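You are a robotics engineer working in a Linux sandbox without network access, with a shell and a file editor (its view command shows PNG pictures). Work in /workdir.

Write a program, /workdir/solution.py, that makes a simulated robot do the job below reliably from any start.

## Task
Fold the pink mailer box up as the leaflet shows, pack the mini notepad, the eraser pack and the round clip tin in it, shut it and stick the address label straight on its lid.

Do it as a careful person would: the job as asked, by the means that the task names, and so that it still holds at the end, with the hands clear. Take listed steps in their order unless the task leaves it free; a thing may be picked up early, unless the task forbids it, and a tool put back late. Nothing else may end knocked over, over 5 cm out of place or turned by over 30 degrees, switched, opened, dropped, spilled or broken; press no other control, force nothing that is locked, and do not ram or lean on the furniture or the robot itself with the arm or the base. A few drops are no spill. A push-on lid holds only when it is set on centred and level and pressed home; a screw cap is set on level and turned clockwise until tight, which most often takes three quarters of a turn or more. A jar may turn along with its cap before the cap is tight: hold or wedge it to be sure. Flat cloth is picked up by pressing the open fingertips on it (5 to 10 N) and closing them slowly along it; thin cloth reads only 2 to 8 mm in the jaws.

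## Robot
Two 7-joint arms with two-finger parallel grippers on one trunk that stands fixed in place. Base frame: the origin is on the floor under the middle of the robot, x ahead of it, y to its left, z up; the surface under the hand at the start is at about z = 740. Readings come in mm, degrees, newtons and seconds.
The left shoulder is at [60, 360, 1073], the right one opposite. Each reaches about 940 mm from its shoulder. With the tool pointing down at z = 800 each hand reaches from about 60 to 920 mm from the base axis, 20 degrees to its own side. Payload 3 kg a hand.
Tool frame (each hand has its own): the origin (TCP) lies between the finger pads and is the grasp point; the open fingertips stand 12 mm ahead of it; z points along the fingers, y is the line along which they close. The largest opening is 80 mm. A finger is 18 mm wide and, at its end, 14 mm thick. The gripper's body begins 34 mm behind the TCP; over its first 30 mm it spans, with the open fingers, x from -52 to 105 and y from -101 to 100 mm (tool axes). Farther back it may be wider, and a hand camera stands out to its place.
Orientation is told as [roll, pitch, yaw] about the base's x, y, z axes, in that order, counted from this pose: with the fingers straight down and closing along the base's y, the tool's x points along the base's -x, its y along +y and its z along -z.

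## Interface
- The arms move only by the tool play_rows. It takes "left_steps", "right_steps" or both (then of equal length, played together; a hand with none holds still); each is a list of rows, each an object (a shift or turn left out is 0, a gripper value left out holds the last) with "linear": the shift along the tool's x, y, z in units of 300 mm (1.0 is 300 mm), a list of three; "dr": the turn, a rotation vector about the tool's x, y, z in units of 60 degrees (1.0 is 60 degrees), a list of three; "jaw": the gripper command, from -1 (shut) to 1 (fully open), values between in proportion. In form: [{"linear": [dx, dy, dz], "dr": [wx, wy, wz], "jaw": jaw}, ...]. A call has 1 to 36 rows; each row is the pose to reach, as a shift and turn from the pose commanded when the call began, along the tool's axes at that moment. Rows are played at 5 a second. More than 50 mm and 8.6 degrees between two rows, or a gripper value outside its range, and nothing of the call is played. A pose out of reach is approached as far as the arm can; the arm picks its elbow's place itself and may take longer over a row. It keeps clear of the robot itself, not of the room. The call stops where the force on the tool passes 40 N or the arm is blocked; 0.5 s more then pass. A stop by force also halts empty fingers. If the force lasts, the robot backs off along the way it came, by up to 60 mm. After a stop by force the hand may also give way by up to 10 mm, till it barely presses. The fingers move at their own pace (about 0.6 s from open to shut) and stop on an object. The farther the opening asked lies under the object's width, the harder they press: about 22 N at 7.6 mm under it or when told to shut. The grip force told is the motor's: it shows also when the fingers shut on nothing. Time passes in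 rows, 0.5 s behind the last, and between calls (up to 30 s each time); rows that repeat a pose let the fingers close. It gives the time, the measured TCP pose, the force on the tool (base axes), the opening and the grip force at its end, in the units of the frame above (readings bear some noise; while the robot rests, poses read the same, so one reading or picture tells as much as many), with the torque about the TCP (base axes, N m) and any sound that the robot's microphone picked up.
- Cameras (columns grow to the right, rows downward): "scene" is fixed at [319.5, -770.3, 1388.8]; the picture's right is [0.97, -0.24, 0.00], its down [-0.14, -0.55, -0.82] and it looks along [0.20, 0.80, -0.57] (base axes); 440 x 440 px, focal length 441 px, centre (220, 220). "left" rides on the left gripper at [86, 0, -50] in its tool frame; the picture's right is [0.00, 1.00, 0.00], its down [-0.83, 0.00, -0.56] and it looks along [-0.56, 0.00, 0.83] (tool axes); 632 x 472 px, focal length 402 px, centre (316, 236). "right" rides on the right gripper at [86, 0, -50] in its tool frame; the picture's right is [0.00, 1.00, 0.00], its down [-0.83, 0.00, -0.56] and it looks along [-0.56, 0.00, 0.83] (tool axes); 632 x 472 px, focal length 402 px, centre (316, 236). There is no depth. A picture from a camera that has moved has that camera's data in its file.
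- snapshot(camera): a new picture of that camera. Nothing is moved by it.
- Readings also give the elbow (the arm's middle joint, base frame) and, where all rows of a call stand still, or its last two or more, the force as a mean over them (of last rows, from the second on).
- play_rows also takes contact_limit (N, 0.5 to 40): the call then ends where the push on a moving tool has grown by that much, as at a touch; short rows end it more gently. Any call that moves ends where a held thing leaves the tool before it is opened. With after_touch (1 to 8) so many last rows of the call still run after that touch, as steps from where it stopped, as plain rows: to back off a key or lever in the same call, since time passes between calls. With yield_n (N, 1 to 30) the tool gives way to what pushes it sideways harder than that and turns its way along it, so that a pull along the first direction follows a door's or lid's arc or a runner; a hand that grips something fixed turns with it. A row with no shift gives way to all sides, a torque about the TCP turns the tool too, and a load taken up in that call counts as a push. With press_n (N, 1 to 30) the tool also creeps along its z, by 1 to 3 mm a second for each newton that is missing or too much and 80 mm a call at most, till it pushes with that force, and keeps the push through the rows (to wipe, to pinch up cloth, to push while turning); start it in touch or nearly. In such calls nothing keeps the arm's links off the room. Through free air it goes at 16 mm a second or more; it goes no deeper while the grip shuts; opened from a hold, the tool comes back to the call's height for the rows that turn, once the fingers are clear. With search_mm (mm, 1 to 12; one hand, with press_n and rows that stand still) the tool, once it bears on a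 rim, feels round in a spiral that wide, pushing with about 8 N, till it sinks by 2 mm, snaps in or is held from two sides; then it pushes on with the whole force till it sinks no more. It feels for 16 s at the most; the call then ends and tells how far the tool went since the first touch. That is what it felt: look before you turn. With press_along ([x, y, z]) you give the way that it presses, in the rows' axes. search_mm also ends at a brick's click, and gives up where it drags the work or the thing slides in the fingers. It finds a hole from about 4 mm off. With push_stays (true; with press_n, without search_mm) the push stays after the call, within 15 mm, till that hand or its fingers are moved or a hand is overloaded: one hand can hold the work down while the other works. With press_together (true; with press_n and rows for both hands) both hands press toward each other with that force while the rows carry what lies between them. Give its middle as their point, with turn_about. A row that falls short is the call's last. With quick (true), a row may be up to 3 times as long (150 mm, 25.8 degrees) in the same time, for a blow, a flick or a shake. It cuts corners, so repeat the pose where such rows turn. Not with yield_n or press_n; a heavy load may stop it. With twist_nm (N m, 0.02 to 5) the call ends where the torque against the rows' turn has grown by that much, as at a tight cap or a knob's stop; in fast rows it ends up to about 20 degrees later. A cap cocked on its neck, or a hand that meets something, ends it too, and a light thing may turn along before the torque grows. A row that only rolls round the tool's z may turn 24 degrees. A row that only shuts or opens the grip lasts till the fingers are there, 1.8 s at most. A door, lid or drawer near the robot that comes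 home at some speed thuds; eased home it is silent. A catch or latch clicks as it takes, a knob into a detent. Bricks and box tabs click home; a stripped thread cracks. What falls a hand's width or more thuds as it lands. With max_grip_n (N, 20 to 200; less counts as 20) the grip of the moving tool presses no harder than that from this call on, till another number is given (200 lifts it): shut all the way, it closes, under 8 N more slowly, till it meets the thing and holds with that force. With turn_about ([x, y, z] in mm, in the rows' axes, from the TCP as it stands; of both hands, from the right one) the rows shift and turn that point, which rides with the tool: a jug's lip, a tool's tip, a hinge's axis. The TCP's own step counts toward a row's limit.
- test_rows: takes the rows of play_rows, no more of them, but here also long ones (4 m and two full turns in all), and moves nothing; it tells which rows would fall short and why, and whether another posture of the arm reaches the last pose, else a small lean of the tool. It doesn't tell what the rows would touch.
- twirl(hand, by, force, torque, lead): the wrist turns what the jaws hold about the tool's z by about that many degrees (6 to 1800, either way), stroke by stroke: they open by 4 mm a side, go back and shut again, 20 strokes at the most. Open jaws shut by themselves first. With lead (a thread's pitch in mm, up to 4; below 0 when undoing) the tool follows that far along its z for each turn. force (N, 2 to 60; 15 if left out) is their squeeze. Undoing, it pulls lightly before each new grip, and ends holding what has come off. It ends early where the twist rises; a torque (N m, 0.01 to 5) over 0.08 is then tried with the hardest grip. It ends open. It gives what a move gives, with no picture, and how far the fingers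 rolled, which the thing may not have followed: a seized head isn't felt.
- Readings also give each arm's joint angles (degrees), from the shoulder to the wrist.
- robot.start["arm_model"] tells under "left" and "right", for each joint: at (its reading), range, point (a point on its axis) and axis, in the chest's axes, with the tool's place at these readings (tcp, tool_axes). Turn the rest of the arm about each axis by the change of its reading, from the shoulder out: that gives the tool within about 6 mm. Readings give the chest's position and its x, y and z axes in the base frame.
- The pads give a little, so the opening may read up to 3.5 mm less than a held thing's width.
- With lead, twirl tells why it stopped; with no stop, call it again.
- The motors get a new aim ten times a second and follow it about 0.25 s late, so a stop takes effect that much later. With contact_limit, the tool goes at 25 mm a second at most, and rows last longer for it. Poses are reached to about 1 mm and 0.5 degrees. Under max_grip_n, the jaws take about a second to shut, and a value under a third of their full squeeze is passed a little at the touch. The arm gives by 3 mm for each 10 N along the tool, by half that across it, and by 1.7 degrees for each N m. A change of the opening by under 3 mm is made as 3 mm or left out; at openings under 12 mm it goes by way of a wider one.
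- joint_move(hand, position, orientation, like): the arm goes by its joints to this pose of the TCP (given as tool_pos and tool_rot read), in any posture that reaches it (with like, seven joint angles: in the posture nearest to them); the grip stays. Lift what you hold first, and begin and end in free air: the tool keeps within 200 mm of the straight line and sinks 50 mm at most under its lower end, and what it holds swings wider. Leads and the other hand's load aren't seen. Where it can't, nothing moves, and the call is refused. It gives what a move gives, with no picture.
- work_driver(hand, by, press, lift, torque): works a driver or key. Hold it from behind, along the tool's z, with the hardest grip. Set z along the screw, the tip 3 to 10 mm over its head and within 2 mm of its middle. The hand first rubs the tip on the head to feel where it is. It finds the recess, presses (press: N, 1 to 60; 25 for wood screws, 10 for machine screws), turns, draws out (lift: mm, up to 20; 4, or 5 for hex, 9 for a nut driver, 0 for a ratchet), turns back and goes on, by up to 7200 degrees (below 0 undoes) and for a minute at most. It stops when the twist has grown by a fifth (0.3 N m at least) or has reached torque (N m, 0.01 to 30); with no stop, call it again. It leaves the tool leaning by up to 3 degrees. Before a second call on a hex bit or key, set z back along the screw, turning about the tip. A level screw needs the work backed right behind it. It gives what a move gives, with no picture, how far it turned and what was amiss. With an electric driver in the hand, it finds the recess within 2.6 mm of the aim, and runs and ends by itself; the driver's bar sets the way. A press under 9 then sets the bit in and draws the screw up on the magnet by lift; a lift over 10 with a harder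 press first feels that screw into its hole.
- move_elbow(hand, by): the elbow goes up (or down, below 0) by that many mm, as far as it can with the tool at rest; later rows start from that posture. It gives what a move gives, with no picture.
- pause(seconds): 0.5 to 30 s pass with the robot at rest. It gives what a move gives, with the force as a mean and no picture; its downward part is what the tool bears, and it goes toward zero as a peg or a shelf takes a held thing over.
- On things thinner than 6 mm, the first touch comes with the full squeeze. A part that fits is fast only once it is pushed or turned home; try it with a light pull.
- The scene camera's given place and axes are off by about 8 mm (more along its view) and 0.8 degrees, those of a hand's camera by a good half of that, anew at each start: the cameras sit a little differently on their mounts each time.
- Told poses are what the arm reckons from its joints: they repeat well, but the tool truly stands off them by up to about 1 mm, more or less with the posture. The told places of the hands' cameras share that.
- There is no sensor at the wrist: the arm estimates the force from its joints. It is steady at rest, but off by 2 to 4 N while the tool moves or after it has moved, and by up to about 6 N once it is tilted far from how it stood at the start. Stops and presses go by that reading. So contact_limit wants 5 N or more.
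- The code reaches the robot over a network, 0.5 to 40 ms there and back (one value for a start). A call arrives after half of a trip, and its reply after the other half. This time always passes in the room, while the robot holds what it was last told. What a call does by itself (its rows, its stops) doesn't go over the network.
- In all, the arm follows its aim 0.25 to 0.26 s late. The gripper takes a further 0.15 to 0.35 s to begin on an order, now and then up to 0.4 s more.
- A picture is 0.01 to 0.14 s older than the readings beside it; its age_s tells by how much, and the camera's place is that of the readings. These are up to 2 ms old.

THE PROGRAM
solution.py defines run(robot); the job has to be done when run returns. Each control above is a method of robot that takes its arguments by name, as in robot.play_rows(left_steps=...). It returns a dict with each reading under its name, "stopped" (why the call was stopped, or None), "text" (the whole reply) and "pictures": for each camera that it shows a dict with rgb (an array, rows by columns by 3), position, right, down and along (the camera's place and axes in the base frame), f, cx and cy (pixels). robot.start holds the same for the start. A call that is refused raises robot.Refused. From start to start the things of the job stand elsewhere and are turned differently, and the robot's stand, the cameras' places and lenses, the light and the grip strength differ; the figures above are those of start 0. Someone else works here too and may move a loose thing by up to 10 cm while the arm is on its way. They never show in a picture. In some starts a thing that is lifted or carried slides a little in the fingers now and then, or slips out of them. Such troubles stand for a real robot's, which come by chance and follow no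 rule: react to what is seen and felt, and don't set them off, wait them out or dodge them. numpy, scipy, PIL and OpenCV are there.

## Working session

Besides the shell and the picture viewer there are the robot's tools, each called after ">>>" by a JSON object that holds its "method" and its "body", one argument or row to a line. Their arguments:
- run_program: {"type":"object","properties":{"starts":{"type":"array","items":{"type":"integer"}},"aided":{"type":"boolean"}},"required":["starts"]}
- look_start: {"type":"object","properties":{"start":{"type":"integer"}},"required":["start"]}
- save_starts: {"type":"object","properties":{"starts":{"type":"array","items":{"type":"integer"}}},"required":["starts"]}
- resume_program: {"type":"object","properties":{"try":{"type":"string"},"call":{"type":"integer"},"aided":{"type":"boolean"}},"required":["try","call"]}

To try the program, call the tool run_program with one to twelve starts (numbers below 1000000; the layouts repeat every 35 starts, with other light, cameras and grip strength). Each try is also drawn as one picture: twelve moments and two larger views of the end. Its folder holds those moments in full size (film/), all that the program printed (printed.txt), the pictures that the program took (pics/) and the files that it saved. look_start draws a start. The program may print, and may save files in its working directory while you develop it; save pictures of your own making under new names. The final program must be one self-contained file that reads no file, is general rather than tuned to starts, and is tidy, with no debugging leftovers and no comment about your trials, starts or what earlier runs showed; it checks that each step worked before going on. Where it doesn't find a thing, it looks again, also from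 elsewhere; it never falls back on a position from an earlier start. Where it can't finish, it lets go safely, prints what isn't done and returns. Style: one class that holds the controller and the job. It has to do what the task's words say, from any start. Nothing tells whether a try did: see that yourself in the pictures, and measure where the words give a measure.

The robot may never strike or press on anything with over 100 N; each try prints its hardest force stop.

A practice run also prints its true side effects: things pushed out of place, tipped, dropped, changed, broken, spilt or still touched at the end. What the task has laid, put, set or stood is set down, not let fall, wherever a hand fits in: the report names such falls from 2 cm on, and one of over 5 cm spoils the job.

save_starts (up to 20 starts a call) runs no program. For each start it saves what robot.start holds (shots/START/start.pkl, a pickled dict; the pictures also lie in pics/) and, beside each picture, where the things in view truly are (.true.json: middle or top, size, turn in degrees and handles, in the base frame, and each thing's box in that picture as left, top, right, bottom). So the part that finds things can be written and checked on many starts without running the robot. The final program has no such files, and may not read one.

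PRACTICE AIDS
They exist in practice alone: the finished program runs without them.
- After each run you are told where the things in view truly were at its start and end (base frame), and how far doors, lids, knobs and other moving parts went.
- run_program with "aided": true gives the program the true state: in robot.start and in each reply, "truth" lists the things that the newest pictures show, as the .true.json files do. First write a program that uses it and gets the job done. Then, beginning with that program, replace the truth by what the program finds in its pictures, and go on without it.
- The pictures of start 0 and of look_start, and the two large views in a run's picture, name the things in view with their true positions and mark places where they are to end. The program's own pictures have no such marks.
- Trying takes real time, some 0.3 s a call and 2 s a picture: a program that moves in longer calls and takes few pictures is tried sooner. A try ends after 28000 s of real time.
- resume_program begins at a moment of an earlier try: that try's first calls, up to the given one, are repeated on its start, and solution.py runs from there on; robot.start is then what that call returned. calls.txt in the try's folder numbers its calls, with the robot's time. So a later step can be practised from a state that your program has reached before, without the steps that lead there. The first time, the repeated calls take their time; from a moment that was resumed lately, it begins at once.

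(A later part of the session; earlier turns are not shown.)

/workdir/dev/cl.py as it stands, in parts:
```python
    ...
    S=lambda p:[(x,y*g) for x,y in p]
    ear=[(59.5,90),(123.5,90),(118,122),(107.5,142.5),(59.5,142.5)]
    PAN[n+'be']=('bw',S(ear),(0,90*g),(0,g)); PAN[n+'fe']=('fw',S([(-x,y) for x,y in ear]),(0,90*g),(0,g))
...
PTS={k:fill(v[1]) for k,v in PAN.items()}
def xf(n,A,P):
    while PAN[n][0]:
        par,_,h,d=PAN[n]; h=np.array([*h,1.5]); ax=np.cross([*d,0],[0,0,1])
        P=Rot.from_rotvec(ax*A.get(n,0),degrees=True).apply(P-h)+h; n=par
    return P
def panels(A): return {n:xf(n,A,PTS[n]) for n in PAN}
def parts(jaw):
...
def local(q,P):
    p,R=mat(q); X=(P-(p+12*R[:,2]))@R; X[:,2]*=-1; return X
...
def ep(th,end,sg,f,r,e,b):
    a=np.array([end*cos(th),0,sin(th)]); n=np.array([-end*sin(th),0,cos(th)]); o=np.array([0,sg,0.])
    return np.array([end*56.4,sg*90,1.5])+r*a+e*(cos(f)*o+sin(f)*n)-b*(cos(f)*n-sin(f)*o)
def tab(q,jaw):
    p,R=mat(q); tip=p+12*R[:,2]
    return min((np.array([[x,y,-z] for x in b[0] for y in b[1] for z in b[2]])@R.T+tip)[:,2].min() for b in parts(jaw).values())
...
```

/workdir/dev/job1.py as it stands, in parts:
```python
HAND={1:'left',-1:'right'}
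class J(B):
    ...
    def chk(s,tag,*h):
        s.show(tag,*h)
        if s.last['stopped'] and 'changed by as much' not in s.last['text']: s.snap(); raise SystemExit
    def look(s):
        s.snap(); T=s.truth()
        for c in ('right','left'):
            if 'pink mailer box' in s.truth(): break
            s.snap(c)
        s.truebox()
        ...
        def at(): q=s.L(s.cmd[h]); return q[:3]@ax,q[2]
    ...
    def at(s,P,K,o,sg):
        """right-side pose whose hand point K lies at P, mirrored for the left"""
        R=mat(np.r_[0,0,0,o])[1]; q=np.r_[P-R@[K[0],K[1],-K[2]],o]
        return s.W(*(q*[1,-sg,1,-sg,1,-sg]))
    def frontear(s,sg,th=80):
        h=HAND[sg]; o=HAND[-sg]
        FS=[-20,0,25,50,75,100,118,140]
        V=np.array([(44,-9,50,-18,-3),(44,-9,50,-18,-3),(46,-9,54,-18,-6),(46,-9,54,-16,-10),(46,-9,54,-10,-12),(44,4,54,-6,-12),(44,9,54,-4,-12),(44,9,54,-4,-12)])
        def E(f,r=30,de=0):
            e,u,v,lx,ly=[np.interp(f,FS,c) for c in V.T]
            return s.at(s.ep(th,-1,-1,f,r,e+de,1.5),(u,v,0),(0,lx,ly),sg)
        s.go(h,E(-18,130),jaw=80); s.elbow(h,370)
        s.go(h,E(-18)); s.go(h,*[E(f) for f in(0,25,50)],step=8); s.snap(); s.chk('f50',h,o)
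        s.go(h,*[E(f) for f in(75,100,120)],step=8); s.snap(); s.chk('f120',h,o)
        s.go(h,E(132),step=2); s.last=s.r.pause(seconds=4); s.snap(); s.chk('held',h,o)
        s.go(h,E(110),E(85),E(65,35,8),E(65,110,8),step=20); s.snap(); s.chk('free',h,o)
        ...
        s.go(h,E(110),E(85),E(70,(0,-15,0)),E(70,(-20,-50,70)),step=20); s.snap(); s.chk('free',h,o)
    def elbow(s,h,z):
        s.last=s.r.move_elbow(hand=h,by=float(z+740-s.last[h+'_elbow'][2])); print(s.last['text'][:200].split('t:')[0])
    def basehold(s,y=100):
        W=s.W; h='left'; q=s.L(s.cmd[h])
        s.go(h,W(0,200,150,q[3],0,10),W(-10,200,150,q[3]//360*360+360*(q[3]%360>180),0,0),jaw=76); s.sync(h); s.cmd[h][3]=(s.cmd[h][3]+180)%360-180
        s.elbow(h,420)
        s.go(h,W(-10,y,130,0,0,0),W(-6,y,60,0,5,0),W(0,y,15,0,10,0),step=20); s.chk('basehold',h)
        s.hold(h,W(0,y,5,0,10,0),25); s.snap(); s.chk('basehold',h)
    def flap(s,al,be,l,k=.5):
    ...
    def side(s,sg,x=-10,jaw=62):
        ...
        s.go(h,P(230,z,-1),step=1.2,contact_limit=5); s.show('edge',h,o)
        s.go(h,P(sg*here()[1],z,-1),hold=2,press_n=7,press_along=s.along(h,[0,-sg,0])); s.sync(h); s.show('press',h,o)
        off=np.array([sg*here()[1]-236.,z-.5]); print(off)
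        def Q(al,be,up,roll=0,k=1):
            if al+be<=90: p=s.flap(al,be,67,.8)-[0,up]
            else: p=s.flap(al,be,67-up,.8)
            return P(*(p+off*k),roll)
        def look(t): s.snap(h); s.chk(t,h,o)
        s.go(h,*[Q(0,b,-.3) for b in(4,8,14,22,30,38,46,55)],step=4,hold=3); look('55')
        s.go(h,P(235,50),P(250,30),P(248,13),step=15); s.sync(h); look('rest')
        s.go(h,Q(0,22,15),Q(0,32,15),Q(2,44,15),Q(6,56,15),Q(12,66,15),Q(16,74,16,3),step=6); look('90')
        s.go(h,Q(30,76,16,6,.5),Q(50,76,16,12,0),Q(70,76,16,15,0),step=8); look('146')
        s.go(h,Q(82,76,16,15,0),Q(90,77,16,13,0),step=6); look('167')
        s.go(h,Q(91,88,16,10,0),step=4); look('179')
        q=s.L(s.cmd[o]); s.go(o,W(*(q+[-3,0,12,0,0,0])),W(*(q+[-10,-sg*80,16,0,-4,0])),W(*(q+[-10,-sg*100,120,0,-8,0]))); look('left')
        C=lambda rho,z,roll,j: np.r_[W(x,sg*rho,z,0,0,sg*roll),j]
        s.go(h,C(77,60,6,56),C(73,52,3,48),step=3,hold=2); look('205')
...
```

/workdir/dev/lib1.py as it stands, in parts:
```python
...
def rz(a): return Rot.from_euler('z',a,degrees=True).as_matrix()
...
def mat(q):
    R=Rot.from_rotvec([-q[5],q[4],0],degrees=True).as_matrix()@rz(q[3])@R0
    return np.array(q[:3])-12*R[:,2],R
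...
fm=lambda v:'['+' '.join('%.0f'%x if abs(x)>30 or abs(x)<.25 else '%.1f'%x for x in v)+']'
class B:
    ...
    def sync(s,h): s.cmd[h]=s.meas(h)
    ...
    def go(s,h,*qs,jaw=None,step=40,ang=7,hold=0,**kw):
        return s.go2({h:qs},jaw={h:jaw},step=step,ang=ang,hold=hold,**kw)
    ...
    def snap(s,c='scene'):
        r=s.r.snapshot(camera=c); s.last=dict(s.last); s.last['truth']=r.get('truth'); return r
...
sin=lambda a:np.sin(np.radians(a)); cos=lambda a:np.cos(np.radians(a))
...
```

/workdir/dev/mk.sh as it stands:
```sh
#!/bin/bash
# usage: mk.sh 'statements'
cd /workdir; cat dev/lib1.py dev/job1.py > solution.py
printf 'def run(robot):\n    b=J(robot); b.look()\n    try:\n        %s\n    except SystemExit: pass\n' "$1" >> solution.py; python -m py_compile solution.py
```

```bash
cd /workdir; for r in 030 031 032 033 034; do echo $r; grep -E "^[0-9.]+ " runs/${r}_start0/printed.txt | sed -E 's/ l \[.*e[0-9]+ / /;s/ l \[.*g[0-9]+ / /; s/ j[-0-9]+,.*e[0-9]+//' | cut -c1-150; done
```

```text
030
207.0 b0 r [89 -176 43 27.9 -24.1 -34] F[-0 1.5 -0.7] w0 g17 box[439 -9.0 742],-12,0
210.5 b60 r [38 -128 43 24.7 -21.8 -20.4] F[3.0 -3.7 1.3] w0 g17 bw=102 fw=80 low=2 ld=5 riw=2 rlw=4 row=-9 rwt=2 box[440 -8.0 747],-12,3
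213.1 b125 r [30 -95 50 9.1 -15.4 -4.5] F[-1.9 0.5 0.6] w0 g17 bw=69 fw=80 ld=3 rbe=64 rlw=60 box[446 21.0 743],-10,1
031
206.3 pre r [-20.1 -189 150 20.1 0 0] F[-1.8 1.8 -0.9] w0 g17 box[439 -9.0 742],-12,0
208.4 elb r [-20.2 -189 151 20.1 -0 0] F[-2.5 1.4 0] w0 g18 box[439 -9.0 742],-12,0
210.0 b-1 r [80 -200 101 28.1 -10.1 -24.7] F[1.0 2.5 -1.0] w0 g17 box[439 -9.0 742],-12,0
211.1 b0 r [88 -175 43 28.1 -24.0 -34] F[0.6 2.5 -0] w0 g18 box[439 -9.0 742],-12,0
214.6 b60 r [39 -129 44 24.6 -22.5 -20.6] F[0.3 -8.0 1.1] w0 g17 low=2 rbe=40 row=-10 box[441 -8.0 749],-12,4
215.8 b125 r [35 -121 46 22.6 -21.0 -16.5] F[1.0 1.7 -0.4] w0 g17 bw=91 rbe=26 row=-2 box[426 8.0 744],-17,1
032
205.7 pre r [-20.1 -191 150 20.0 0 0] F[-1.0 1.2 -1.4] w0 g17 box[439 -9.0 742],-12,0
207.9 elb r [-20.0 -190 150 20.0 -0 0] F[-2.6 0.4 0.9] w0 g17 box[439 -9.0 742],-12,0
210.2 b0 r [95 -139 42 28.1 -23.9 -34] F[2.3 1.8 -0.5] w0 g17 bw=75 box[439 -9.0 742],-12,0
211.8 b30 r [64 -133 48 28.1 -24.0 -34] F[1.6 -1.2 -0.8] w0 g17 bw=88 rbe=18 box[439 -9.0 742],-12,0
213.1 b60 r [46 -116 53 27.9 -24.0 -34] F[0.9 -5.8 0] w0 g17 bw=98 low=2 rbe=43 rlw=2 row=-5 box[439 -8.0 748],-12,3
215.1 b85 r [30 -115 57 19.2 -20.0 -17.4] F[6.0 -11.4 5.6] w0 g18 low=2 lwt=2 rbe=52 riw=3 rlw=-7 row=-16 rwt=3 box[435 -7.0 753],-13,5
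216.8 b125 r [28.3 -106 59 11.8 -16.9 -11.4] F[0 5.3 -2.3] w0 g17 bw=92 liw=3 low=-2 lwt=3 rbe=39 rlw=-9 row=-6 box[423 15.0 756],-17,4
033
217.0 basehold bw=75 fw=80 ld=5 box[439 -8.0 742],-12,0
219.8 basehold bw=75 fw=80 ld=5 box[439 -9.0 741],-12,0
220.7 pre r [-20.0 -189 151 19.8 0 -0] F[-1.0 2.2 -0] w0 g17 bw=75 fw=80 ld=5 box[439 -9.0 741],-12,0
222.9 elb r [-19.8 -189 150 19.8 -0 -0] F[-1.6 0.8 -1.0] w0 g17 bw=75 fw=80 ld=5 box[439 -9.0 741],-12,0
225.3 b0 r [95 -139 42 28.0 -24.1 -34] F[0.4 2.3 -1.3] w0 g17 bw=75 fw=80 box[439 -9.0 741],-12,0
226.8 b30 r [64 -134 48 27.8 -24.4 -34] F[2.0 -3.8 -1.8] w0 g17 bw=83 fw=80 rbe=24 rlw=5 box[439 -9.0 742],-12,0
228.2 b60 r [45 -113 52 27.8 -24.4 -34] F[1.6 -1.2 -2.9] w0 g17 bw=81 fw=80 rbe=65 rlw=41 box[439 -9.0 742],-12,0
230.2 b85 r [26.7 -109 53 20.0 -19.1 -16.2] F[0 -2.3 1.7] w0 g17 bw=83 fw=80 rbe=84 rlw=64 box[439 -9.0 741],-12,0
232.7 b125 r [24.0 -88 57 5.3 -14.7 -7.0] F[-1.2 0 0.6] w10 g0 bw=77 fw=80 rbe=86 rlw=69 box[449 15.0 742],-11,0
034
215.8 basehold bw=75 fw=80 ld=5 box[439 -8.0 742],-12,0
218.6 basehold bw=75 fw=80 ld=5 box[439 -8.0 741],-12,0
224.9 f50 r [-35 -174 25.7 0 -16.3 -9.9] F[-1.6 -0.7 -1.6] w80 g0 bw=75 rfe=46 box[440 -9.0 741],-12,0
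227.1 f120 r [-13.7 -123 27.6 -0 -4.3 -12.0] F[0 -0.7 1.0] w80 g0 bw=75 fw=86 rfe=122 box[440 -9.0 741],-12,0
233.3 held r [-18.9 -115 26.6 -0 -4.4 -12.1] F[-0.6 1.5 0] w80 g0 bw=75 fw=83 rfe=133 box[440 -9.0 741],-12,0
235.7 free r [-36 -168 106 0 -12.5 -11.0] F[-0.5 1.9 -0] w80 g0 bw=75 fw=77 rfe=77 box[440 -9.0 741],-12,0
239.5 b0 r [121 -173 50 50 -33 -26.8] F[0.7 0.7 -1.7] w80 g0 bw=75 fw=77 box[440 -9.0 741],-12,0
242.2 b20 r [80 -185 43 26.1 -28.0 -17.9] F[1.9 0.6 -2.8] w79 g0 bw=80 fw=77 rbe=19 box[440 -9.0 741],-12,0
244.8 b70 r [35 -164 43 7.0 -28.0 -12.0] F[1.5 1.3 0] w80 g0 rbe=67 rfe=77 box[440 -9.0 741],-12,0
246.8 b122 r [29.2 -125 49 3.0 -30 -4.9] F[-0.8 1.8 0] w80 g0 rbe=119 rfe=77 box[440 -9.0 741],-12,0
252.7 held r [33 -120 48 3.0 -30 -4.9] F[1.1 1.5 0] w80 g0 rbe=127 rfe=77 box[440 -9.0 741],-12,0
255.2 free r [14.8 -214 113 7.0 -28.1 -11.9] F[0.6 1.7 -0.5] w80 g0 bw=73 fw=77 box[440 -9.0 741],-12,0
```

```bash
cd /workdir; sed -i 's/ear=\[(59.5,90),(123.5,90),(118,122),(107.5,142.5),(59.5,142.5)\]/ear=[(59.5,90),(123.5,90),(121.7,117.5),(107.5,142.5),(63,142.5),(59.5,139)]/' dev/cl.py; cat >> dev/job1.py <<'EOF'
    def back3(s):
        W=s.W; h='right'
        def C(t,r,lx=22): return s.at(np.array([56.4+r*cos(t)+1.5*sin(t),-25,1.5+r*sin(t)-1.5*cos(t)]),(9,0,0),(0,lx,-10),-1)
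        s.go(h,C(130,200,5),C(128,150,22),C(126,90),C(124,60),step=15); s.snap(); s.chk('slid',h,'left')
        s.go(h,C(135,60),C(146,60),step=3); s.snap(); s.chk('146',h,'left')
        s.go(h,C(146,60),hold=10,press_n=23,press_along=s.along(h,[-sin(152),0,cos(152)])); s.snap(); s.chk('pressed',h,'left')
        s.sync(h)
        s.go(h,C(140,60),C(125,62),C(105,64,30),C(90,70,32),C(70,80,32),W(150,-30,200,0,10,-10),W(150,-30,290,0,0,-10),step=20); s.sync(h); s.look(); s.chk('free',h,'left')
    def front3(s):
        W=s.W; h='right'; o=(0,-10,-12)
        P=lambda t,r=60: W(-56.5-r*cos(t)-1.5*sin(t)-9,-25,3.5+r*sin(t)-1.5*cos(t),*o)
        s.go(h,W(-60,-60,290,*o),W(-120,-40,150,*o),W(-120,-25,50,*o))
        s.go(h,*[P(t) for t in np.linspace(60,128,9)],step=8); s.go(h,P(137),P(146),step=3); s.chk('146',h,'left')
        s.go(h,P(146),hold=10,press_n=23,press_along=s.along(h,[sin(152),0,cos(152)])); s.snap(); s.chk('pressed',h,'left')
        s.sync(h)
        s.go(h,*[P(t) for t in np.linspace(140,75,6)],W(-110,-25,130,*o),step=20); s.sync(h); s.look(); s.chk('free',h,'left')
EOF
dev/mk.sh "b.back3(); b.front3()"
```

```text
(no output)
```

>>> {"method": "resume_program", "body": {
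  "try": "029_start0",
  "call": 103,
  "aided": true
}}

```text
start 0: the program ran to its end; ended at 203 s after 16 calls; force stops 1, the hardest at 40 N; side effects: order box left inner is still touched; picture: runs/041_start0/film.png
truly, at the start (base frame, mm): pink mailer box middle [461.0, -8.0, 741.0], turned -100.0 degrees; mini notepad middle [459.0, 330.0, 748.0], turned -101.0 degrees; pink mailer box inside top [464.0, -9.0, 743.0], turned -100.0 degrees; eraser pack middle [623.0, 186.0, 748.0], turned -102.0 degrees; round clip tin middle [407.0, 236.0, 748.0], turned 23.0 degrees; address label middle [624.0, -355.0, 815.0], turned -104.0 degrees; pink mailer box right lid wing middle [619.0, -146.0, 741.0], turned to 0.0 degrees (shut 90.0, open 0.0); pink mailer box right back ear middle [528.0, -137.0, 741.0], turned to 0.0 degrees (shut 90.0, open 0.0); pink mailer box lid middle [638.0, -40.0, 741.0], turned to -0.0 degrees (shut 90.0, open 0.0); pink mailer box right outer wall middle [438.0, -134.0, 741.0], turned to -0.0 degrees (shut 90.0, open 0.0); pink mailer box back wall middle [550.0, -24.0, 741.0], turned to -0.0 degrees (shut 90.0, open 0.0); pink mailer box right wall top middle [431.0, -171.0, 741.0], turned to 0.0 degrees (shut 90.0, open 0.0); label feeder middle [666.0, -365.0, 777.0], turned -104.0 degrees; pink mailer box right inner wall middle [424.0, -208.0, 741.0], turned to 0.0 degrees (shut 90.0, open 0.0); pink mailer box tuck flap middle [722.0, -56.0, 741.0], turned to -0.0 degrees (shut 90.0, open 0.0); pink mailer box right front ear middle [352.0, -105.0, 741.0], turned to -0.0 degrees (shut 90.0, open 0.0)
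truly, at the end (base frame, mm): pink mailer box middle [439.0, -9.0, 742.0], turned -102.0 degrees; pink mailer box inside top [443.0, -10.0, 743.0], turned -102.0 degrees; eraser pack middle [623.0, 186.0, 748.0], turned -102.0 degrees; round clip tin middle [396.0, 239.0, 748.0], turned 25.0 degrees; address label middle [624.0, -355.0, 815.0], turned -104.0 degrees; pink mailer box left inner wall middle [482.0, 190.0, 741.0], turned to 0.6 degrees (shut 90.0, open 0.0); pink mailer box left wall top middle [474.0, 153.0, 741.0], turned to -0.6 degrees (shut 90.0, open 0.0); pink mailer box left outer wall middle [466.0, 116.0, 742.0], turned to -0.0 degrees (shut 90.0, open 0.0); pink mailer box left front ear middle [401.0, 117.0, 774.0], turned to -9.0 degrees (shut 90.0, open 0.0); pink mailer box left back ear middle [527.0, 90.0, 774.0], turned to -9.9 degrees (shut 90.0, open 0.0); pink mailer box front wall middle [380.0, 4.0, 776.0], turned to 83.8 degrees (shut 90.0, open 0.0); pink mailer box right front ear middle [352.0, -107.0, 774.0], turned to -9.0 degrees (shut 90.0, open 0.0); pink mailer box left lid wing middle [529.0, 82.0, 865.0], turned to 0.1 degrees (shut 90.0, open 0.0); pink mailer box lid middle [507.0, -23.0, 865.0], turned to 4.6 degrees (shut 90.0, open 0.0); pink mailer box right lid wing middle [484.0, -128.0, 865.0], turned to 0.1 degrees (shut 90.0, open 0.0); pink mailer box tuck flap middle [511.0, -24.0, 950.0], turned to 1.2 degrees (shut 90.0, open 0.0)
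truly, parts that move: pink mailer box right lid wing turns from 90 (shut) to 0 (open) degrees: 0 at the start, 0 to 0.1 on the way, 0.1 at the end; pink mailer box right back ear turns from 90 (shut) to 0 (open) degrees: 0 at the start, -27.6 to 0.1 on the way, -9.9 at the end; pink mailer box lid turns from 90 (shut) to 0 (open) degrees: -0 at the start, -0 to 12.7 on the way, 4.6 at the end; pink mailer box right outer wall turns from 90 (shut) to 0 (open) degrees: -0 at the start, -0 to 0.2 on the way, 0 at the end; pink mailer box back wall turns from 90 (shut) to 0 (open) degrees: -0 at the start, -0 to 149 on the way, 82.1 at the end; pink mailer box right wall top turns from 90 (shut) to 0 (open) degrees: 0 at the start, 0 to 0 on the way, 0 at the end; pink mailer box right inner wall turns from 90 (shut) to 0 (open) degrees: 0 at the start, 0 to 0 on the way, -0 at the end; pink mailer box tuck flap turns from 90 (shut) to 0 (open) degrees: -0 at the start, -0 to 3.3 on the way, 1.2 at the end
178.0 slid r [32 -25.3 49 0 22.2 -9.7] F[1.0 0.7 1.8] w0 g17 j-5,37,43 e549 l [-4.9 196 5.5 271 -0.4 18.0] F[-5.5 -2.1 24.4] w66 g0 j44,14,-125 e581 bw=125 fw=72 ld=5 box[438 -9.0 742],-12,0
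180.2 146 r [20.0 -25.0 37 0 21.9 -9.9] F[3.8 0.7 9.9] w0 g17 j-5,34,44 e546 l [-4.9 196 5.5 271 -0.3 18.0] F[-5.4 -2.2 23.9] w66 g0 j44,14,-125 e581 bw=140 fw=72 ld=5 rbe=-6 box[438 -9.0 741],-12,0
183.0 pressed r [14.8 -25.1 30 0 22.1 -9.8] F[3.9 0 21.8] w0 g18 j-6,33,44 e543 l [-4.8 196 5.5 271 -0.3 18.0] F[-5.0 -2.1 23.3] w66 g1 j44,14,-125 e581 bw=149 fw=72 ld=5 rbe=-28 box[438 -9.0 741],-12,0
187.7 free r [145 -30 281 -0 0 -10.0] F[-0.9 1.4 -0.4] w0 g18 j1,49,40 e636 l [-4.8 196 5.5 271 -0.3 18.0] F[-7.1 -2.0 28.9] w66 g1 j44,14,-125 e581 bw=82 fw=72 ld=5 rbe=-10 box[438 -9.0 742],-12,0
198.0 146 r [-18.4 -24.4 41 -0 -10.2 -12.0] F[-6.3 1.3 10.6] w0 g17 j86,14,-10 e564 l [-4.6 196 5.5 271 -0.4 18.0] F[-5.8 -2.8 26.2] w66 g0 j44,14,-124 e581 bw=82 fw=140 lfe=-6 ld=5 rbe=-10 rfe=-6 box[439 -9.0 741],-12,0
200.8 pressed r [-13.4 -24.6 34 -0 -10.3 -12.0] F[-8.9 -0.4 15.8] w0 g17 j88,14,-11 e557 l [-4.6 196 5.5 271 -0.4 18.0] F[-5.4 -2.5 26.0] w66 g1 j44,14,-124 e581 bw=82 fw=148 ld=5 rbe=-10 rfe=-26 box[439 -9.0 741],-12,0
203.3 free r [-109 -25.5 125 -0 -9.7 -12.0] F[-0.5 1.2 -0.5] w0 g18 j53,12,28 e629 l [-5.5 196 5.5 271 -0.4 18.0] F[-5.9 -2.8 25.8] w66 g0 j44,14,-124 e581 bw=82 fw=84 ld=5 rfe=-9 box[439 -9.0 742],-12,0
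```

```bash
cd /workdir; cat > dev/optear.py <<'EOF'
import sys; sys.path.insert(0,'/workdir/dev')
from cl import *
from scipy.optimize import minimize
import cl
th=90
A=dict(bw=th+1,fw=88,ld=5,rfe=80)
pn=panels(A); obs=np.vstack([pn[k][::2] for k in('ld','rlw','bw','fw','rfe')]); obs=obs[obs[:,1]<-20]
jaw=80
PB=[np.array(b,float) for b in parts(jaw).values()]; NM=list(parts(jaw)); C=np.array([b.mean(1) for b in PB]); H=np.array([(b[:,1]-b[:,0])/2 for b in PB])
def dd(q,P):
    X=local(q,P); d=abs(X[None]-C[:,None])-H[:,None]
    return (np.linalg.norm(np.maximum(d,0),axis=2)+np.minimum(d.max(2),0)).min(1)-1.5
CORN=np.array([[u,v,0] for u in(-9,9) for v in(40,54)],float)
def pose(f,x):
    yaw,lx,ly,r,e=x; o=(yaw,lx,ly); R=mat(np.r_[0,0,0,o])[1]
    n=ep(th,1,-1,f,r,e,1)-ep(th,1,-1,f,r,e,0)
    w=np.exp(-(CORN@R.T@n)/1.5); K=(CORN*w[:,None]).sum(0)/w.sum()
    d=(CORN@R.T@n).min()-K@R.T@n
    return np.r_[ep(th,1,-1,f,r,e,1.5-d)-R@K,o]
def ev(f,x):
    q=pose(f,x); E=xf('rbe',dict(A,rbe=f),PTS['rbe'])
    de=dd(q,E); do=dd(q,obs); t=tab(q,jaw)-3
    return q,de,do,t
def cost(x,f,prev):
    q,de,do,t=ev(f,x); c=0
    c+=(np.maximum(9-do,0)**2).sum()+max(7-t,0)**2
    c+=4*max(-de[0],0)**2+(np.maximum(np.array([0,1,3]+[6]*(len(de)-3))-de,0)[1:]**2).sum()
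    c+=.004*(x[1]**2+x[2]**2)+.01*max(x[3]-25,0)**2+max(x[3]-46,0)**2+max(12-x[3],0)**2+.3*(x[4]-43)**2
    if prev is not None: c+=.006*((x[:3]-prev[:3])**2).sum()+.03*(x[3]-prev[3])**2
    return c
for x0 in([50,-25,-30,45,44],[80,-5,-35,35,44]):
    prev=None; x=np.array(x0,float)
    for f in(-25,-10,5,20,35,50,70,90,110,130):
        r=minimize(cost,x,args=(f,prev),method='Nelder-Mead',options=dict(maxfev=350,initial_simplex=np.vstack([x,x+np.diag([8,6,6,5,2])]))); x=prev=r.x
        q,de,do,t=ev(f,x); print(f,x,'c%.1f'%r.fun,fm(q[:3]),'obs %s %.0f'%(NM[do.argmin()],do.min()),'tab %.0f'%t,'ear',fm(de[:3]),'%.0f'%de[3:].min())
EOF
time python dev/optear.py
```

```text
-25 [ 87.7  -7.8 -52.4  49.4  45.9] c39.4 [131 -130 62] obs body2 10 tab 7 ear [-1.4 10.1 24.0] 38
-10 [ 97.6   1.9 -40.8  42.8  43.3] c13.2 [119 -126 48] obs body2 9 tab 18 ear [-0 4.0 18.0] 32
5 [ 99.9   2.3 -32.6  38.2  43.3] c7.1 [109 -131 38] obs body2 9 tab 26 ear [0.9 1.0 15.0] 29
20 [ 97.1   3.  -33.1  34.   43.4] c5.9 [98 -132 32] obs body2 9 tab 18 ear [0.9 1.1 12.5] 26
35 [ 90.5   2.8 -34.7  29.7  43.3] c6.0 [87 -133 23.9] obs body2 9 tab 7 ear [0.5 3.3 11.1] 24
50 [ 76.6  -4.1 -32.9  26.7  43.5] c6.3 [75 -138 20.2] obs body2 9 tab 7 ear [0.4 3.3 9.5] 21
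70 [ 52.4  -8.9 -36.4  43.9  40.6] c28.6 [58 -139 27.2] obs block 7 tab 6 ear [0.5 7.8 21.2] 34
90 [  0.4 -12.9 -18.   42.9  42.3] c23.8 [17.9 -143 28.3] obs tip+1 9 tab 7 ear [0 2.3 15.0] 28
110 [-11.7 -12.2  -3.7  39.9  43.3] c5.3 [-0.9 -128 35] obs mid+1 9 tab 24 ear [-0 0.9 13.6] 23
130 [-15.5 -13.7   4.2  38.9  42.9] c3.3 [-0 -113 39] obs block 9 tab 33 ear [-0 1.1 14.0] 24
-25 [163.3  17.7  -6.4  14.9  43.1] c1.4 [100 -79 14.4] obs block 9 tab 8 ear [0.3 1.6 3.5] 6
-10 [153.3  19.   -9.3  15.5  43.1] c2.5 [97 -88 13.5] obs block 9 tab 7 ear [0.3 3.1 5.4] 8
5 [142.6  19.3 -13.4  17.6  42.9] c3.2 [93 -95 14.5] obs block 9 tab 7 ear [0.4 4.4 7.2] 11
20 [135.3  21.9 -21.1  18.3  43. ] c4.5 [86 -98 14.9] obs block 9 tab 7 ear [0.4 6.9 11.9] 15
35 [112.7  10.9 -37.8  33.4  46.7] c25.8 [84 -116 33] obs body2 8 tab 6 ear [0.6 8.2 17.9] 30
50 [ 78.3  -3.2 -33.4  27.7  44.1] c14.8 [75 -137 21.1] obs body2 8 tab 7 ear [0.7 3.8 10.7] 22
70 [ 54.1  -8.1 -37.4  44.4  41. ] c27.9 [58 -138 27.4] obs block 7 tab 6 ear [0.3 8.5 21.9] 34
90 [ 38.4 -16.3 -37.2  47.9  33. ] c98.1 [53 -132 27.8] obs block 3 tab 3 ear [0 8.6 21.6] 34
110 [-16.7 -15.   -9.7  41.5  42.7] c28.6 [0 -127 30] obs mid+1 8 tab 13 ear [-0 1.0 13.9] 25
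130 [-15.1 -13.9  -3.3  42.2  43.2] c4.2 [0.7 -113 35] obs body 9 tab 24 ear [-0 4.0 16.5] 25
real	0m49.200s
user	0m42.035s
sys	0m7.010s
```

```bash
cd /workdir; sed -i 's/for v in(40,54)\]/for v in(-40,-54)]/; s/for x0 in(\[50,-25,-30,45,44\],\[80,-5,-35,35,44\]):/for x0 in([90,0,-33,30,44],):/' dev/optear.py; sed -i "s/de=dd(q,E);/de=dd(q,E); de[:6]=np.r_[de[3:6],de[:3]];/" dev/optear.py; time python dev/optear.py
```

```text
-25 [159.8  28.6  -6.4  27.5  43.2] c3.5 [70 -169 27.2] obs block 9 tab 16 ear [0.4 7.7 13.2] 20
-10 [161.9  16.6  -6.6  26.9  43.1] c2.2 [61 -173 24.9] obs block 9 tab 18 ear [0.5 5.6 9.0] 13
5 [160.8  24.6  -8.9  25.2  43.1] c3.3 [48 -175 22.6] obs body2 9 tab 15 ear [0.9 8.4 13.7] 15
20 [153.7  32.  -11.2  22.4  43.1] c5.6 [31 -175 21.9] obs body2 9 tab 7 ear [0.8 10.7 17.9] 18
35 [142.4  34.7 -11.7  18.3  46.6] c35.3 [10.4 -173 24.0] obs body2 5 tab 5 ear [0.3 10.7 17.9] 16
50 [ 97.   23.8 -33.3  22.6  44.6] c25.0 [-14.0 -136 32] obs body2 8 tab 6 ear [0.7 12.3 20.9] 22
70 [ 77.7  15.6 -42.   25.9  43.4] c11.6 [-23.8 -110 38] obs wrist 9 tab 7 ear [0 12.9 22.3] 25
90 [ 68.6  17.9 -56.8  40.2  41.3] c30.1 [-26.8 -94 60] obs tip-1 7 tab 7 ear [0.3 14.9 25.7] 31
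110 [ 58.1   8.8 -61.   39.3  38.5] c26.8 [-25.5 -73 63] obs tip-1 8 tab 7 ear [0 13.3 22.8] 26
130 [ 35.1  -1.8 -62.9  44.8  42. ] c27.2 [-13.4 -48 77] obs top-1 8 tab 10 ear [-0 11.7 20.1] 21
real	0m25.879s
user	0m21.804s
sys	0m3.807s
```

```bash
cd /workdir; cat > dev/optear2.py <<'EOF'
import sys; sys.path.insert(0,'/workdir/dev')
src=open('/workdir/dev/optear.py').read().split('def cost')[0].replace('(-40,-54)','(40,54)').replace('de[:6]=np.r_[de[3:6],de[:3]];','')
exec(src)
obs=obs[(obs[:,2]<180)&(obs[:,1]<-45)]
from scipy.optimize import least_squares
FS=np.array([-30,-10,10,30,45,60,75,90,110,130]); FF=np.arange(-30,131,8.)
X0=np.array([[90,0,-36,42,44],[90,0,-35,40,44],[85,0,-34,36,44],[75,-4,-34,34,44],[62,-10,-32,36,44],[45,-16,-30,42,44],[25,-20,-24,44,44],[5,-16,-16,43,43],[-8,-13,-4,41,43],[-12,-13,0,40,43]],float)
def itp(X,f): return np.array([np.interp(f,FS,c) for c in X.T])
cache={}
def one(f,x):
    k=(f,)+tuple(x)
    if k not in cache:
        q,de,do,t=ev(f,x)
        cache[k]=np.r_[np.maximum(10-do,0),max(8-t,0),2*max(-de[0],0),np.maximum(np.array([1,3]+[6]*(len(de)-3))-de[1:],0),.05*x[1:3],.08*max(x[3]-25,0),max(x[3]-45,0),.6*(x[4]-43)]
    return cache[k]
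def res(v):
    X=v.reshape(-1,5); D=np.diff(X,axis=0)/np.diff(FS)[:,None]
    return np.r_[np.concatenate([one(f,itp(X,f)) for f in FF]),(D*[2,2,2,4,4]).ravel()]
r=least_squares(res,X0.ravel(),diff_step=None,x_scale=np.tile([5,3,3,3,1],len(FS)),max_nfev=40)
X=r.x.reshape(-1,5); print(np.c_[FS,X].round().astype(int).tolist(),r.cost)
for f in FF:
    x=itp(X,f); q,de,do,t=ev(f,x); print(f,x,fm(q[:3]),'obs %s %.0f'%(NM[do.argmin()],do.min()),'tab %.0f'%t,'ear',fm(de[:3]),'%.0f'%de[3:].min())
EOF
time OMP_NUM_THREADS=1 python dev/optear2.py
```

```text
[[-30, 124, 11, -27, 39, 43], [-10, 112, 6, -30, 38, 43], [10, 94, -1, -35, 38, 43], [30, 70, -10, -34, 37, 44], [45, 53, -14, -29, 37, 43], [60, 33, -15, -23, 38, 43], [75, 10, -16, -17, 39, 43], [90, -11, -20, -14, 43, 42], [110, -20, -20, 2, 45, 42], [130, -19, -12, 3, 41, 43]] 63.64294276306044
-30.0 [123.5  11.4 -26.5  38.7  43.3] [127 -101 43] obs body2 10 tab 31 ear [-0 0.9 14.9] 29
-22.0 [118.7   9.2 -28.1  38.6  43.3] [125 -109 42] obs body2 10 tab 30 ear [0.4 0.9 14.9] 29
-14.0 [113.9   7.1 -29.7  38.5  43.4] [121 -117 41] obs body2 10 tab 29 ear [0.7 0.9 14.9] 29
-6.0 [108.    4.5 -31.4  38.3  43.4] [116 -124 41] obs body2 10 tab 28 ear [0.9 0.9 14.9] 29
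2.0 [100.9   1.7 -33.3  38.1  43.4] [111 -131 40] obs body2 10 tab 26 ear [0.9 0.8 14.8] 29
10.0 [ 93.7  -1.2 -35.2  37.9  43.5] [105 -137 38] obs body2 11 tab 20 ear [0.9 0.9 14.9] 29
18.0 [ 84.2  -4.7 -34.5  37.8  43.5] [98 -144 36] obs body2 10 tab 19 ear [1.0 0.9 14.9] 29
26.0 [ 74.6  -8.1 -33.9  37.6  43.5] [90 -149 34] obs body2 10 tab 17 ear [0.7 0.8 14.8] 29
34.0 [ 65.4 -10.9 -32.3  37.4  43.5] [81 -153 33] obs body2 10 tab 17 ear [0.7 0.8 14.8] 29
42.0 [ 56.4 -13.1 -29.6  37.3  43.4] [72 -155 31] obs body2 10 tab 19 ear [0.6 0.9 14.8] 29
50.0 [ 46.3 -14.4 -26.8  37.5  43.3] [62 -157 30] obs body2 10 tab 15 ear [0.6 1.0 14.9] 29
58.0 [ 35.4 -15.3 -24.   37.8  43.3] [53 -157 29.4] obs body2 10 tab 13 ear [0.5 0.8 14.7] 28
66.0 [ 23.8 -15.8 -21.   38.5  43.2] [43 -156 29.3] obs block 10 tab 11 ear [0.6 0.9 14.2] 27
74.0 [ 12.  -16.1 -17.8  39.2  43.1] [33 -154 29.5] obs wrist 10 tab 11 ear [0.3 1.3 13.5] 27
82.0 [  0.5 -17.9 -16.   41.   42.5] [23.8 -150 30] obs block 12 tab 10 ear [0.3 2.4 14.2] 28
90.0 [-10.9 -19.8 -14.4  42.9  41.9] [14.4 -144 30] obs body2 11 tab 8 ear [0.6 3.7 15.4] 29
98.0 [-14.4 -19.8  -8.   43.8  42. ] [8.8 -139 35] obs tip+1 9 tab 18 ear [0 2.5 15.6] 29
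106.0 [-17.9 -19.7  -1.5  44.8  42.1] [2.5 -132 40] obs tip+1 9 tab 27 ear [-0 3.5 17.0] 30
114.0 [-19.6 -18.1   2.   44.3  42.3] [-3.4 -124 41] obs body 10 tab 31 ear [-0 4.3 17.7] 29
122.0 [-19.5 -14.9   2.5  42.5  42.7] [-5.3 -117 40] obs body 10 tab 32 ear [-0 3.6 16.7] 27
130.0 [-19.4 -11.8   3.   40.6  43.2] [-3.5 -112 39] obs block 10 tab 33 ear [-0 2.3 15.0] 24
real	0m32.663s
user	0m28.895s
sys	0m3.730s
```

```bash
cd /workdir; python - <<'EOF'
import re
t=open('dev/job1.py').read()
t=t.replace("hold=10,press_n=23","hold=22,press_n=29")
a=t.index("    def frontear"); b=t.index("    def elbow")
t=t[:a]+'''    def earpose(s,sg,end,f,x,th=90):
        *o,r,e=x; R=mat(np.r_[0,0,0,o])[1]
        C=np.array([[u,v,0] for u in(-9,9) for v in(40,54)],float)@R.T
        P=s.ep(th,end,-1,f,r,e,1.5); n=s.ep(th,end,-1,f,r,e,2.5)-P
        w=np.exp(-(C@n)/1.5); K=w@C/w.sum()
        return s.at(P-K+n*(K@n-(C@n).min()),(0,0,0),o,sg)
    def ear(s,sg,end,top=135):
        h=HAND[sg]; o=HAND[-sg]; W=s.W
        if end<0: V=np.array([[-40,0,-18,-3,30,44],[0,0,-18,-3,30,44],[25,0,-18,-6,30,45],[50,0,-16,-10,30,45],[75,0,-10,-12,30,45],[100,0,-6,-12,30,44],[118,0,-4,-12,30,44],[150,0,-4,-12,30,44]])
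        else: V=np.array([[-30,122,11,-27,38,43],[-10,112,6,-30,38,43],[10,94,-1,-35,38,43],[30,70,-10,-34,37,43],[45,53,-14,-29,37,43],[60,33,-15,-23,38,43],[75,10,-16,-17,39,43],[90,-11,-20,-14,43,42],[110,-20,-20,2,45,42],[130,-19,-12,3,41,43]])
        def E(f,d=(0,0,0)):
            q=s.earpose(sg,end,f,[np.interp(f,V[:,0],c) for c in V.T[1:]]); q[:3]+=rz(s.box[2])@(np.array(d)*[1,-sg,1]); return q
        if end<0:
            s.go(h,E(-40,(0,0,100)),jaw=80); s.elbow(h,380); s.go(h,E(-40))
        else:
            s.go(h,W(0,sg*210,150,0,0,sg*10),W(60,sg*215,150,-sg*110,5,sg*20),jaw=80); s.elbow(h,380)
            s.go(h,E(-32,(10,-50,60)),E(-32,(4,-15,10)),E(-32),step=25)
        s.snap(h); s.chk('e0',h,o)
        for fs in((-15,0,15,30),(45,60,75),(90,105,120)):
            s.go(h,*[E(f) for f in fs],step=8,ang=6); s.snap(); s.chk('e%d'%fs[-1],h,o)
        s.go(h,E(top),step=3,hold=14); s.snap(); s.chk('held',h,o)
        s.go(h,E(110),E(85),E(70,(0,-10,0)),E(70,(-10,-45,80)),step=20); s.snap(); s.chk('free',h,o)
'''+t[b:]
t=t.replace("s.go(h,W(-10,y,130,0,0,0),W(-6,y,60,0,5,0),W(0,y,15,0,10,0),step=20)","s.go(h,W(-12,y,130,0,0,0),W(-12,y,15,0,0,0),step=20)").replace("s.hold(h,W(0,y,5,0,10,0),25)","s.hold(h,W(-12,y,4,0,0,0),25)")
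t=t.replace("s.go(h,*[Q(0,b,-.3) for b in(4,8,14,22,30,38,46,55)],step=4,hold=3)","s.go(h,*[Q(a,b,-.3) for a,b in((0,4),(0,8),(1,12),(2.5,17),(4,22),(6,30),(7,38),(7,50))],step=4,hold=6)")
open('dev/job1.py','w').write(t)
EOF
dev/mk.sh "b.back3(); b.front3(); b.basehold(); b.ear(-1,-1); b.ear(-1,1); b.side(-1)"
```

```text
(no output)
```

>>> {"method": "resume_program", "body": {
  "try": "029_start0",
  "call": 103,
  "aided": true
}}

```text
start 0: the program ran to its end; ended at 311 s after 87 calls; force stops 0; side effects: order box right side is still touched; order box right inner is still touched; order box right front ear is still touched; picture: runs/042_start0/film.png
truly, at the start (base frame, mm): pink mailer box middle [461.0, -8.0, 741.0], turned -100.0 degrees; mini notepad middle [459.0, 330.0, 748.0], turned -101.0 degrees; pink mailer box inside top [464.0, -9.0, 743.0], turned -100.0 degrees; eraser pack middle [623.0, 186.0, 748.0], turned -102.0 degrees; round clip tin middle [407.0, 236.0, 748.0], turned 23.0 degrees; address label middle [624.0, -355.0, 815.0], turned -104.0 degrees; pink mailer box right lid wing middle [619.0, -146.0, 741.0], turned to 0.0 degrees (shut 90.0, open 0.0); pink mailer box right back ear middle [528.0, -137.0, 741.0], turned to 0.0 degrees (shut 90.0, open 0.0); pink mailer box lid middle [638.0, -40.0, 741.0], turned to -0.0 degrees (shut 90.0, open 0.0); pink mailer box right outer wall middle [438.0, -134.0, 741.0], turned to -0.0 degrees (shut 90.0, open 0.0); pink mailer box back wall middle [550.0, -24.0, 741.0], turned to -0.0 degrees (shut 90.0, open 0.0); pink mailer box right wall top middle [431.0, -171.0, 741.0], turned to 0.0 degrees (shut 90.0, open 0.0); label feeder middle [666.0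, -365.0, 777.0], turned -104.0 degrees; pink mailer box right inner wall middle [424.0, -208.0, 741.0], turned to 0.0 degrees (shut 90.0, open 0.0); pink mailer box tuck flap middle [722.0, -56.0, 741.0], turned to -0.0 degrees (shut 90.0, open 0.0); pink mailer box right front ear middle [352.0, -105.0, 741.0], turned to -0.0 degrees (shut 90.0, open 0.0)
truly, at the end (base frame, mm): pink mailer box middle [393.0, -16.0, 813.0], turned -98.0 degrees; eraser pack middle [623.0, 186.0, 748.0], turned -102.0 degrees; round clip tin middle [396.0, 239.0, 748.0], turned 25.0 degrees; address label middle [624.0, -355.0, 815.0], turned -104.0 degrees; pink mailer box right front ear middle [388.0, -99.0, 879.0], turned to 89.1 degrees (shut 90.0, open 0.0); pink mailer box right wall top middle [437.0, -109.0, 869.0], turned to 51.2 degrees (shut 90.0, open 0.0); pink mailer box right outer wall middle [408.0, -110.0, 847.0], turned to 88.4 degrees (shut 90.0, open 0.0); pink mailer box right back ear middle [435.0, -113.0, 818.0], turned to 89.1 degrees (shut 90.0, open 0.0); pink mailer box left inner wall middle [422.0, 183.0, 788.0], turned to 0.6 degrees (shut 90.0, open 0.0); pink mailer box front wall middle [382.0, -6.0, 884.0], turned to 77.7 degrees (shut 90.0, open 0.0); pink mailer box left wall top middle [416.0, 146.0, 792.0], turned to 0.7 degrees (shut 90.0, open 0.0); pink mailer box left front ear middle [390.0, 108.0, 873.0], turned to -18.4 degrees (shut 90.0, open 0.0); pink mailer box left outer wall middle [410.0, 109.0, 797.0], turned to 0.5 degrees (shut 90.0, open 0.0); pink mailer box back wall middle [458.0, -29.0, 784.0], turned to 77.2 degrees (shut 90.0, open 0.0); pink mailer box right lid wing middle [523.0, -140.0, 838.0], turned to 0.1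 degrees (shut 90.0, open 0.0); pink mailer box left back ear middle [475.0, 82.0, 762.0], turned to -15.3 degrees (shut 90.0, open 0.0)
truly, parts that move: pink mailer box right lid wing turns from 90 (shut) to 0 (open) degrees: 0 at the start, 0 to 0.1 on the way, 0.1 at the end; pink mailer box right back ear turns from 90 (shut) to 0 (open) degrees: 0 at the start, -42.8 to 127.7 on the way, 89.1 at the end; pink mailer box lid turns from 90 (shut) to 0 (open) degrees: -0 at the start, -0 to 11.4 on the way, 3.8 at the end; pink mailer box right outer wall turns from 90 (shut) to 0 (open) degrees: -0 at the start, -0 to 94.8 on the way, 88.4 at the end; pink mailer box back wall turns from 90 (shut) to 0 (open) degrees: -0 at the start, -0 to 153.1 on the way, 77.2 at the end; pink mailer box right wall top turns from 90 (shut) to 0 (open) degrees: 0 at the start, 0 to 82.3 on the way, 51.2 at the end; pink mailer box right inner wall turns from 90 (shut) to 0 (open) degrees: 0 at the start, -0.1 to 112 on the way, 91.9 at the end; pink mailer box tuck flap turns from 90 (shut) to 0 (open) degrees: -0 at the start, -0 to 2.9 on the way, 1.2 at the end
be=-20 lfe=-18 rbe=85 rfe=86 riw=9 row=77 rwt=82 box[442 -9.0 741],-11,0
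294.1 179 r [-9.8 -79 71 0 0 -11.0] F[-2.0 -0 9.2] w62 g0 j84,44,-10 e550 l [-10.6 99 3.4 0 -0 -0] F[-1.0 2.6 24.2] w76 g0 j-73,39,71 e505 fw=78 lbe=-20 lfe=-18 rbe=89 rfe=86 riw=27 row=79 rwt=71 box[442 -9.0 741],-11,0
296.1 left r [-10.2 -79 69 0.3 0 -10.2] F[-0.8 2.3 4.0] w62 g0 j83,44,-9 e547 l [-22.0 200 113 0 -7.9 -0] F[-0.9 0.6 -1.8] w76 g0 j-62,30,55 e608 bw=74 fw=78 lfe=-18 ld=4 rbe=89 rfe=87 riw=35 row=79 rwt=66 box[442 -9.0 741],-11,0
298.4 205 r [-9.7 -72 56 0.3 0 -3.8] F[-2.7 3.5 9.5] w49 g2 j77,46,-2 e525 l [-21.6 199 114 0 -7.8 -0] F[-0.9 0.6 -1.6] w76 g0 j-61,30,55 e608 bw=76 fw=78 lfe=-18 ld=4 rbe=107 rfe=94 riw=90 row=91 rwt=25 box[442 -10.0 741],-11,0
299.8 215 r [-9.7 -70 51 0 -0 -1.3] F[-6.7 1.0 25.5] w48 g1 j75,46,1 e516 l [-21.8 199 114 0 -7.8 -0] F[-1.0 0.7 -1.6] w76 g0 j-61,30,55 e608 bw=77 fw=79 ld=4 rbe=113 rfe=114 riw=100 row=95 rwt=18 box[442 -10.0 741],-11,0
301.8 225 r [-9.8 -72 29.7 0 0.3 0] F[-2.2 2.3 0.6] w46 g1 j77,46,1 e502 l [-21.5 199 114 0 -7.8 -0] F[-0.7 0 -0.8] w76 g0 j-61,30,55 e608 bw=76 fw=78 lfe=-18 rbe=89 rfe=89 riw=88 row=88 rwt=53 box[442 -9.0 741],-12,0
303.6 j36 r [-9.8 -78 30 0 0 -0] F[-1.8 1.4 0] w38 g3 j77,46,-0 e504 l [-21.4 199 114 0 -7.8 -0] F[-0.8 0 -0.8] w76 g0 j-61,30,55 e608 bw=76 fw=78 lfe=-18 rbe=89 rfe=89 riw=98 row=89 rwt=50 box[442 -11.0 742],-12,0
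305.4 j22 r [-10.3 -85 30 0 0 -0.3] F[-1.0 0.5 0.8] w29 g17 j78,46,-2 e506 l [-21.4 199 114 0 -7.8 -0] F[-0.7 0 -0.7] w76 g0 j-61,30,55 e608 bw=76 fw=78 lfe=-18 rbe=89 rfe=89 riw=109 row=89 rwt=46 box[441 -14.0 742],-12,0
306.9 j12 r [-10.3 -89 30 0 0 0] F[-0.9 0.6 0.3] w28 g20 j77,46,-2 e507 l [-21.4 199 114 0 -7.8 -0] F[-0.7 0 -0.8] w76 g0 j-61,30,55 e608 bw=77 fw=78 lfe=-18 rbe=89 rfe=89 riw=111 row=89 rwt=45 box[440 -17.0 742],-12,0
308.3 j0 r [-10.3 -89 30 0 0 0] F[-1.1 0.8 0.4] w27 g18 j77,46,-2 e507 l [-21.5 199 114 0 -7.8 -0] F[-0.6 0 -0.7] w76 g0 j-61,30,55 e608 bw=77 fw=78 lfe=-18 rbe=89 rfe=89 riw=112 row=89 rwt=45 box[440 -17.0 742],-12,0
309.9 open r [-10.5 -90 31 0 0 0] F[-1.5 0 1.9] w31 g3 j78,46,-2 e507 l [-21.5 199 114 0 -7.8 -0] F[-0.7 0 -0.8] w76 g0 j-61,30,55 e608 bw=77 fw=78 lfe=-18 rbe=89 rfe=89 riw=105 row=89 rwt=49 box[440 -19.0 741],-12,0
311.1 up r [-10.3 -90 129 0 0 0] F[-0.4 0.4 -0.8] w30 g1 j62,53,6 e551 l [-21.4 199 114 0 -7.8 -0] F[-0.5 0 -0.8] w76 g0 j-61,30,55 e608 bw=77 fw=78 lfe=-18 rbe=89 rfe=89 riw=92 row=88 rwt=51 box[393 -16.0 813],-8,52
```

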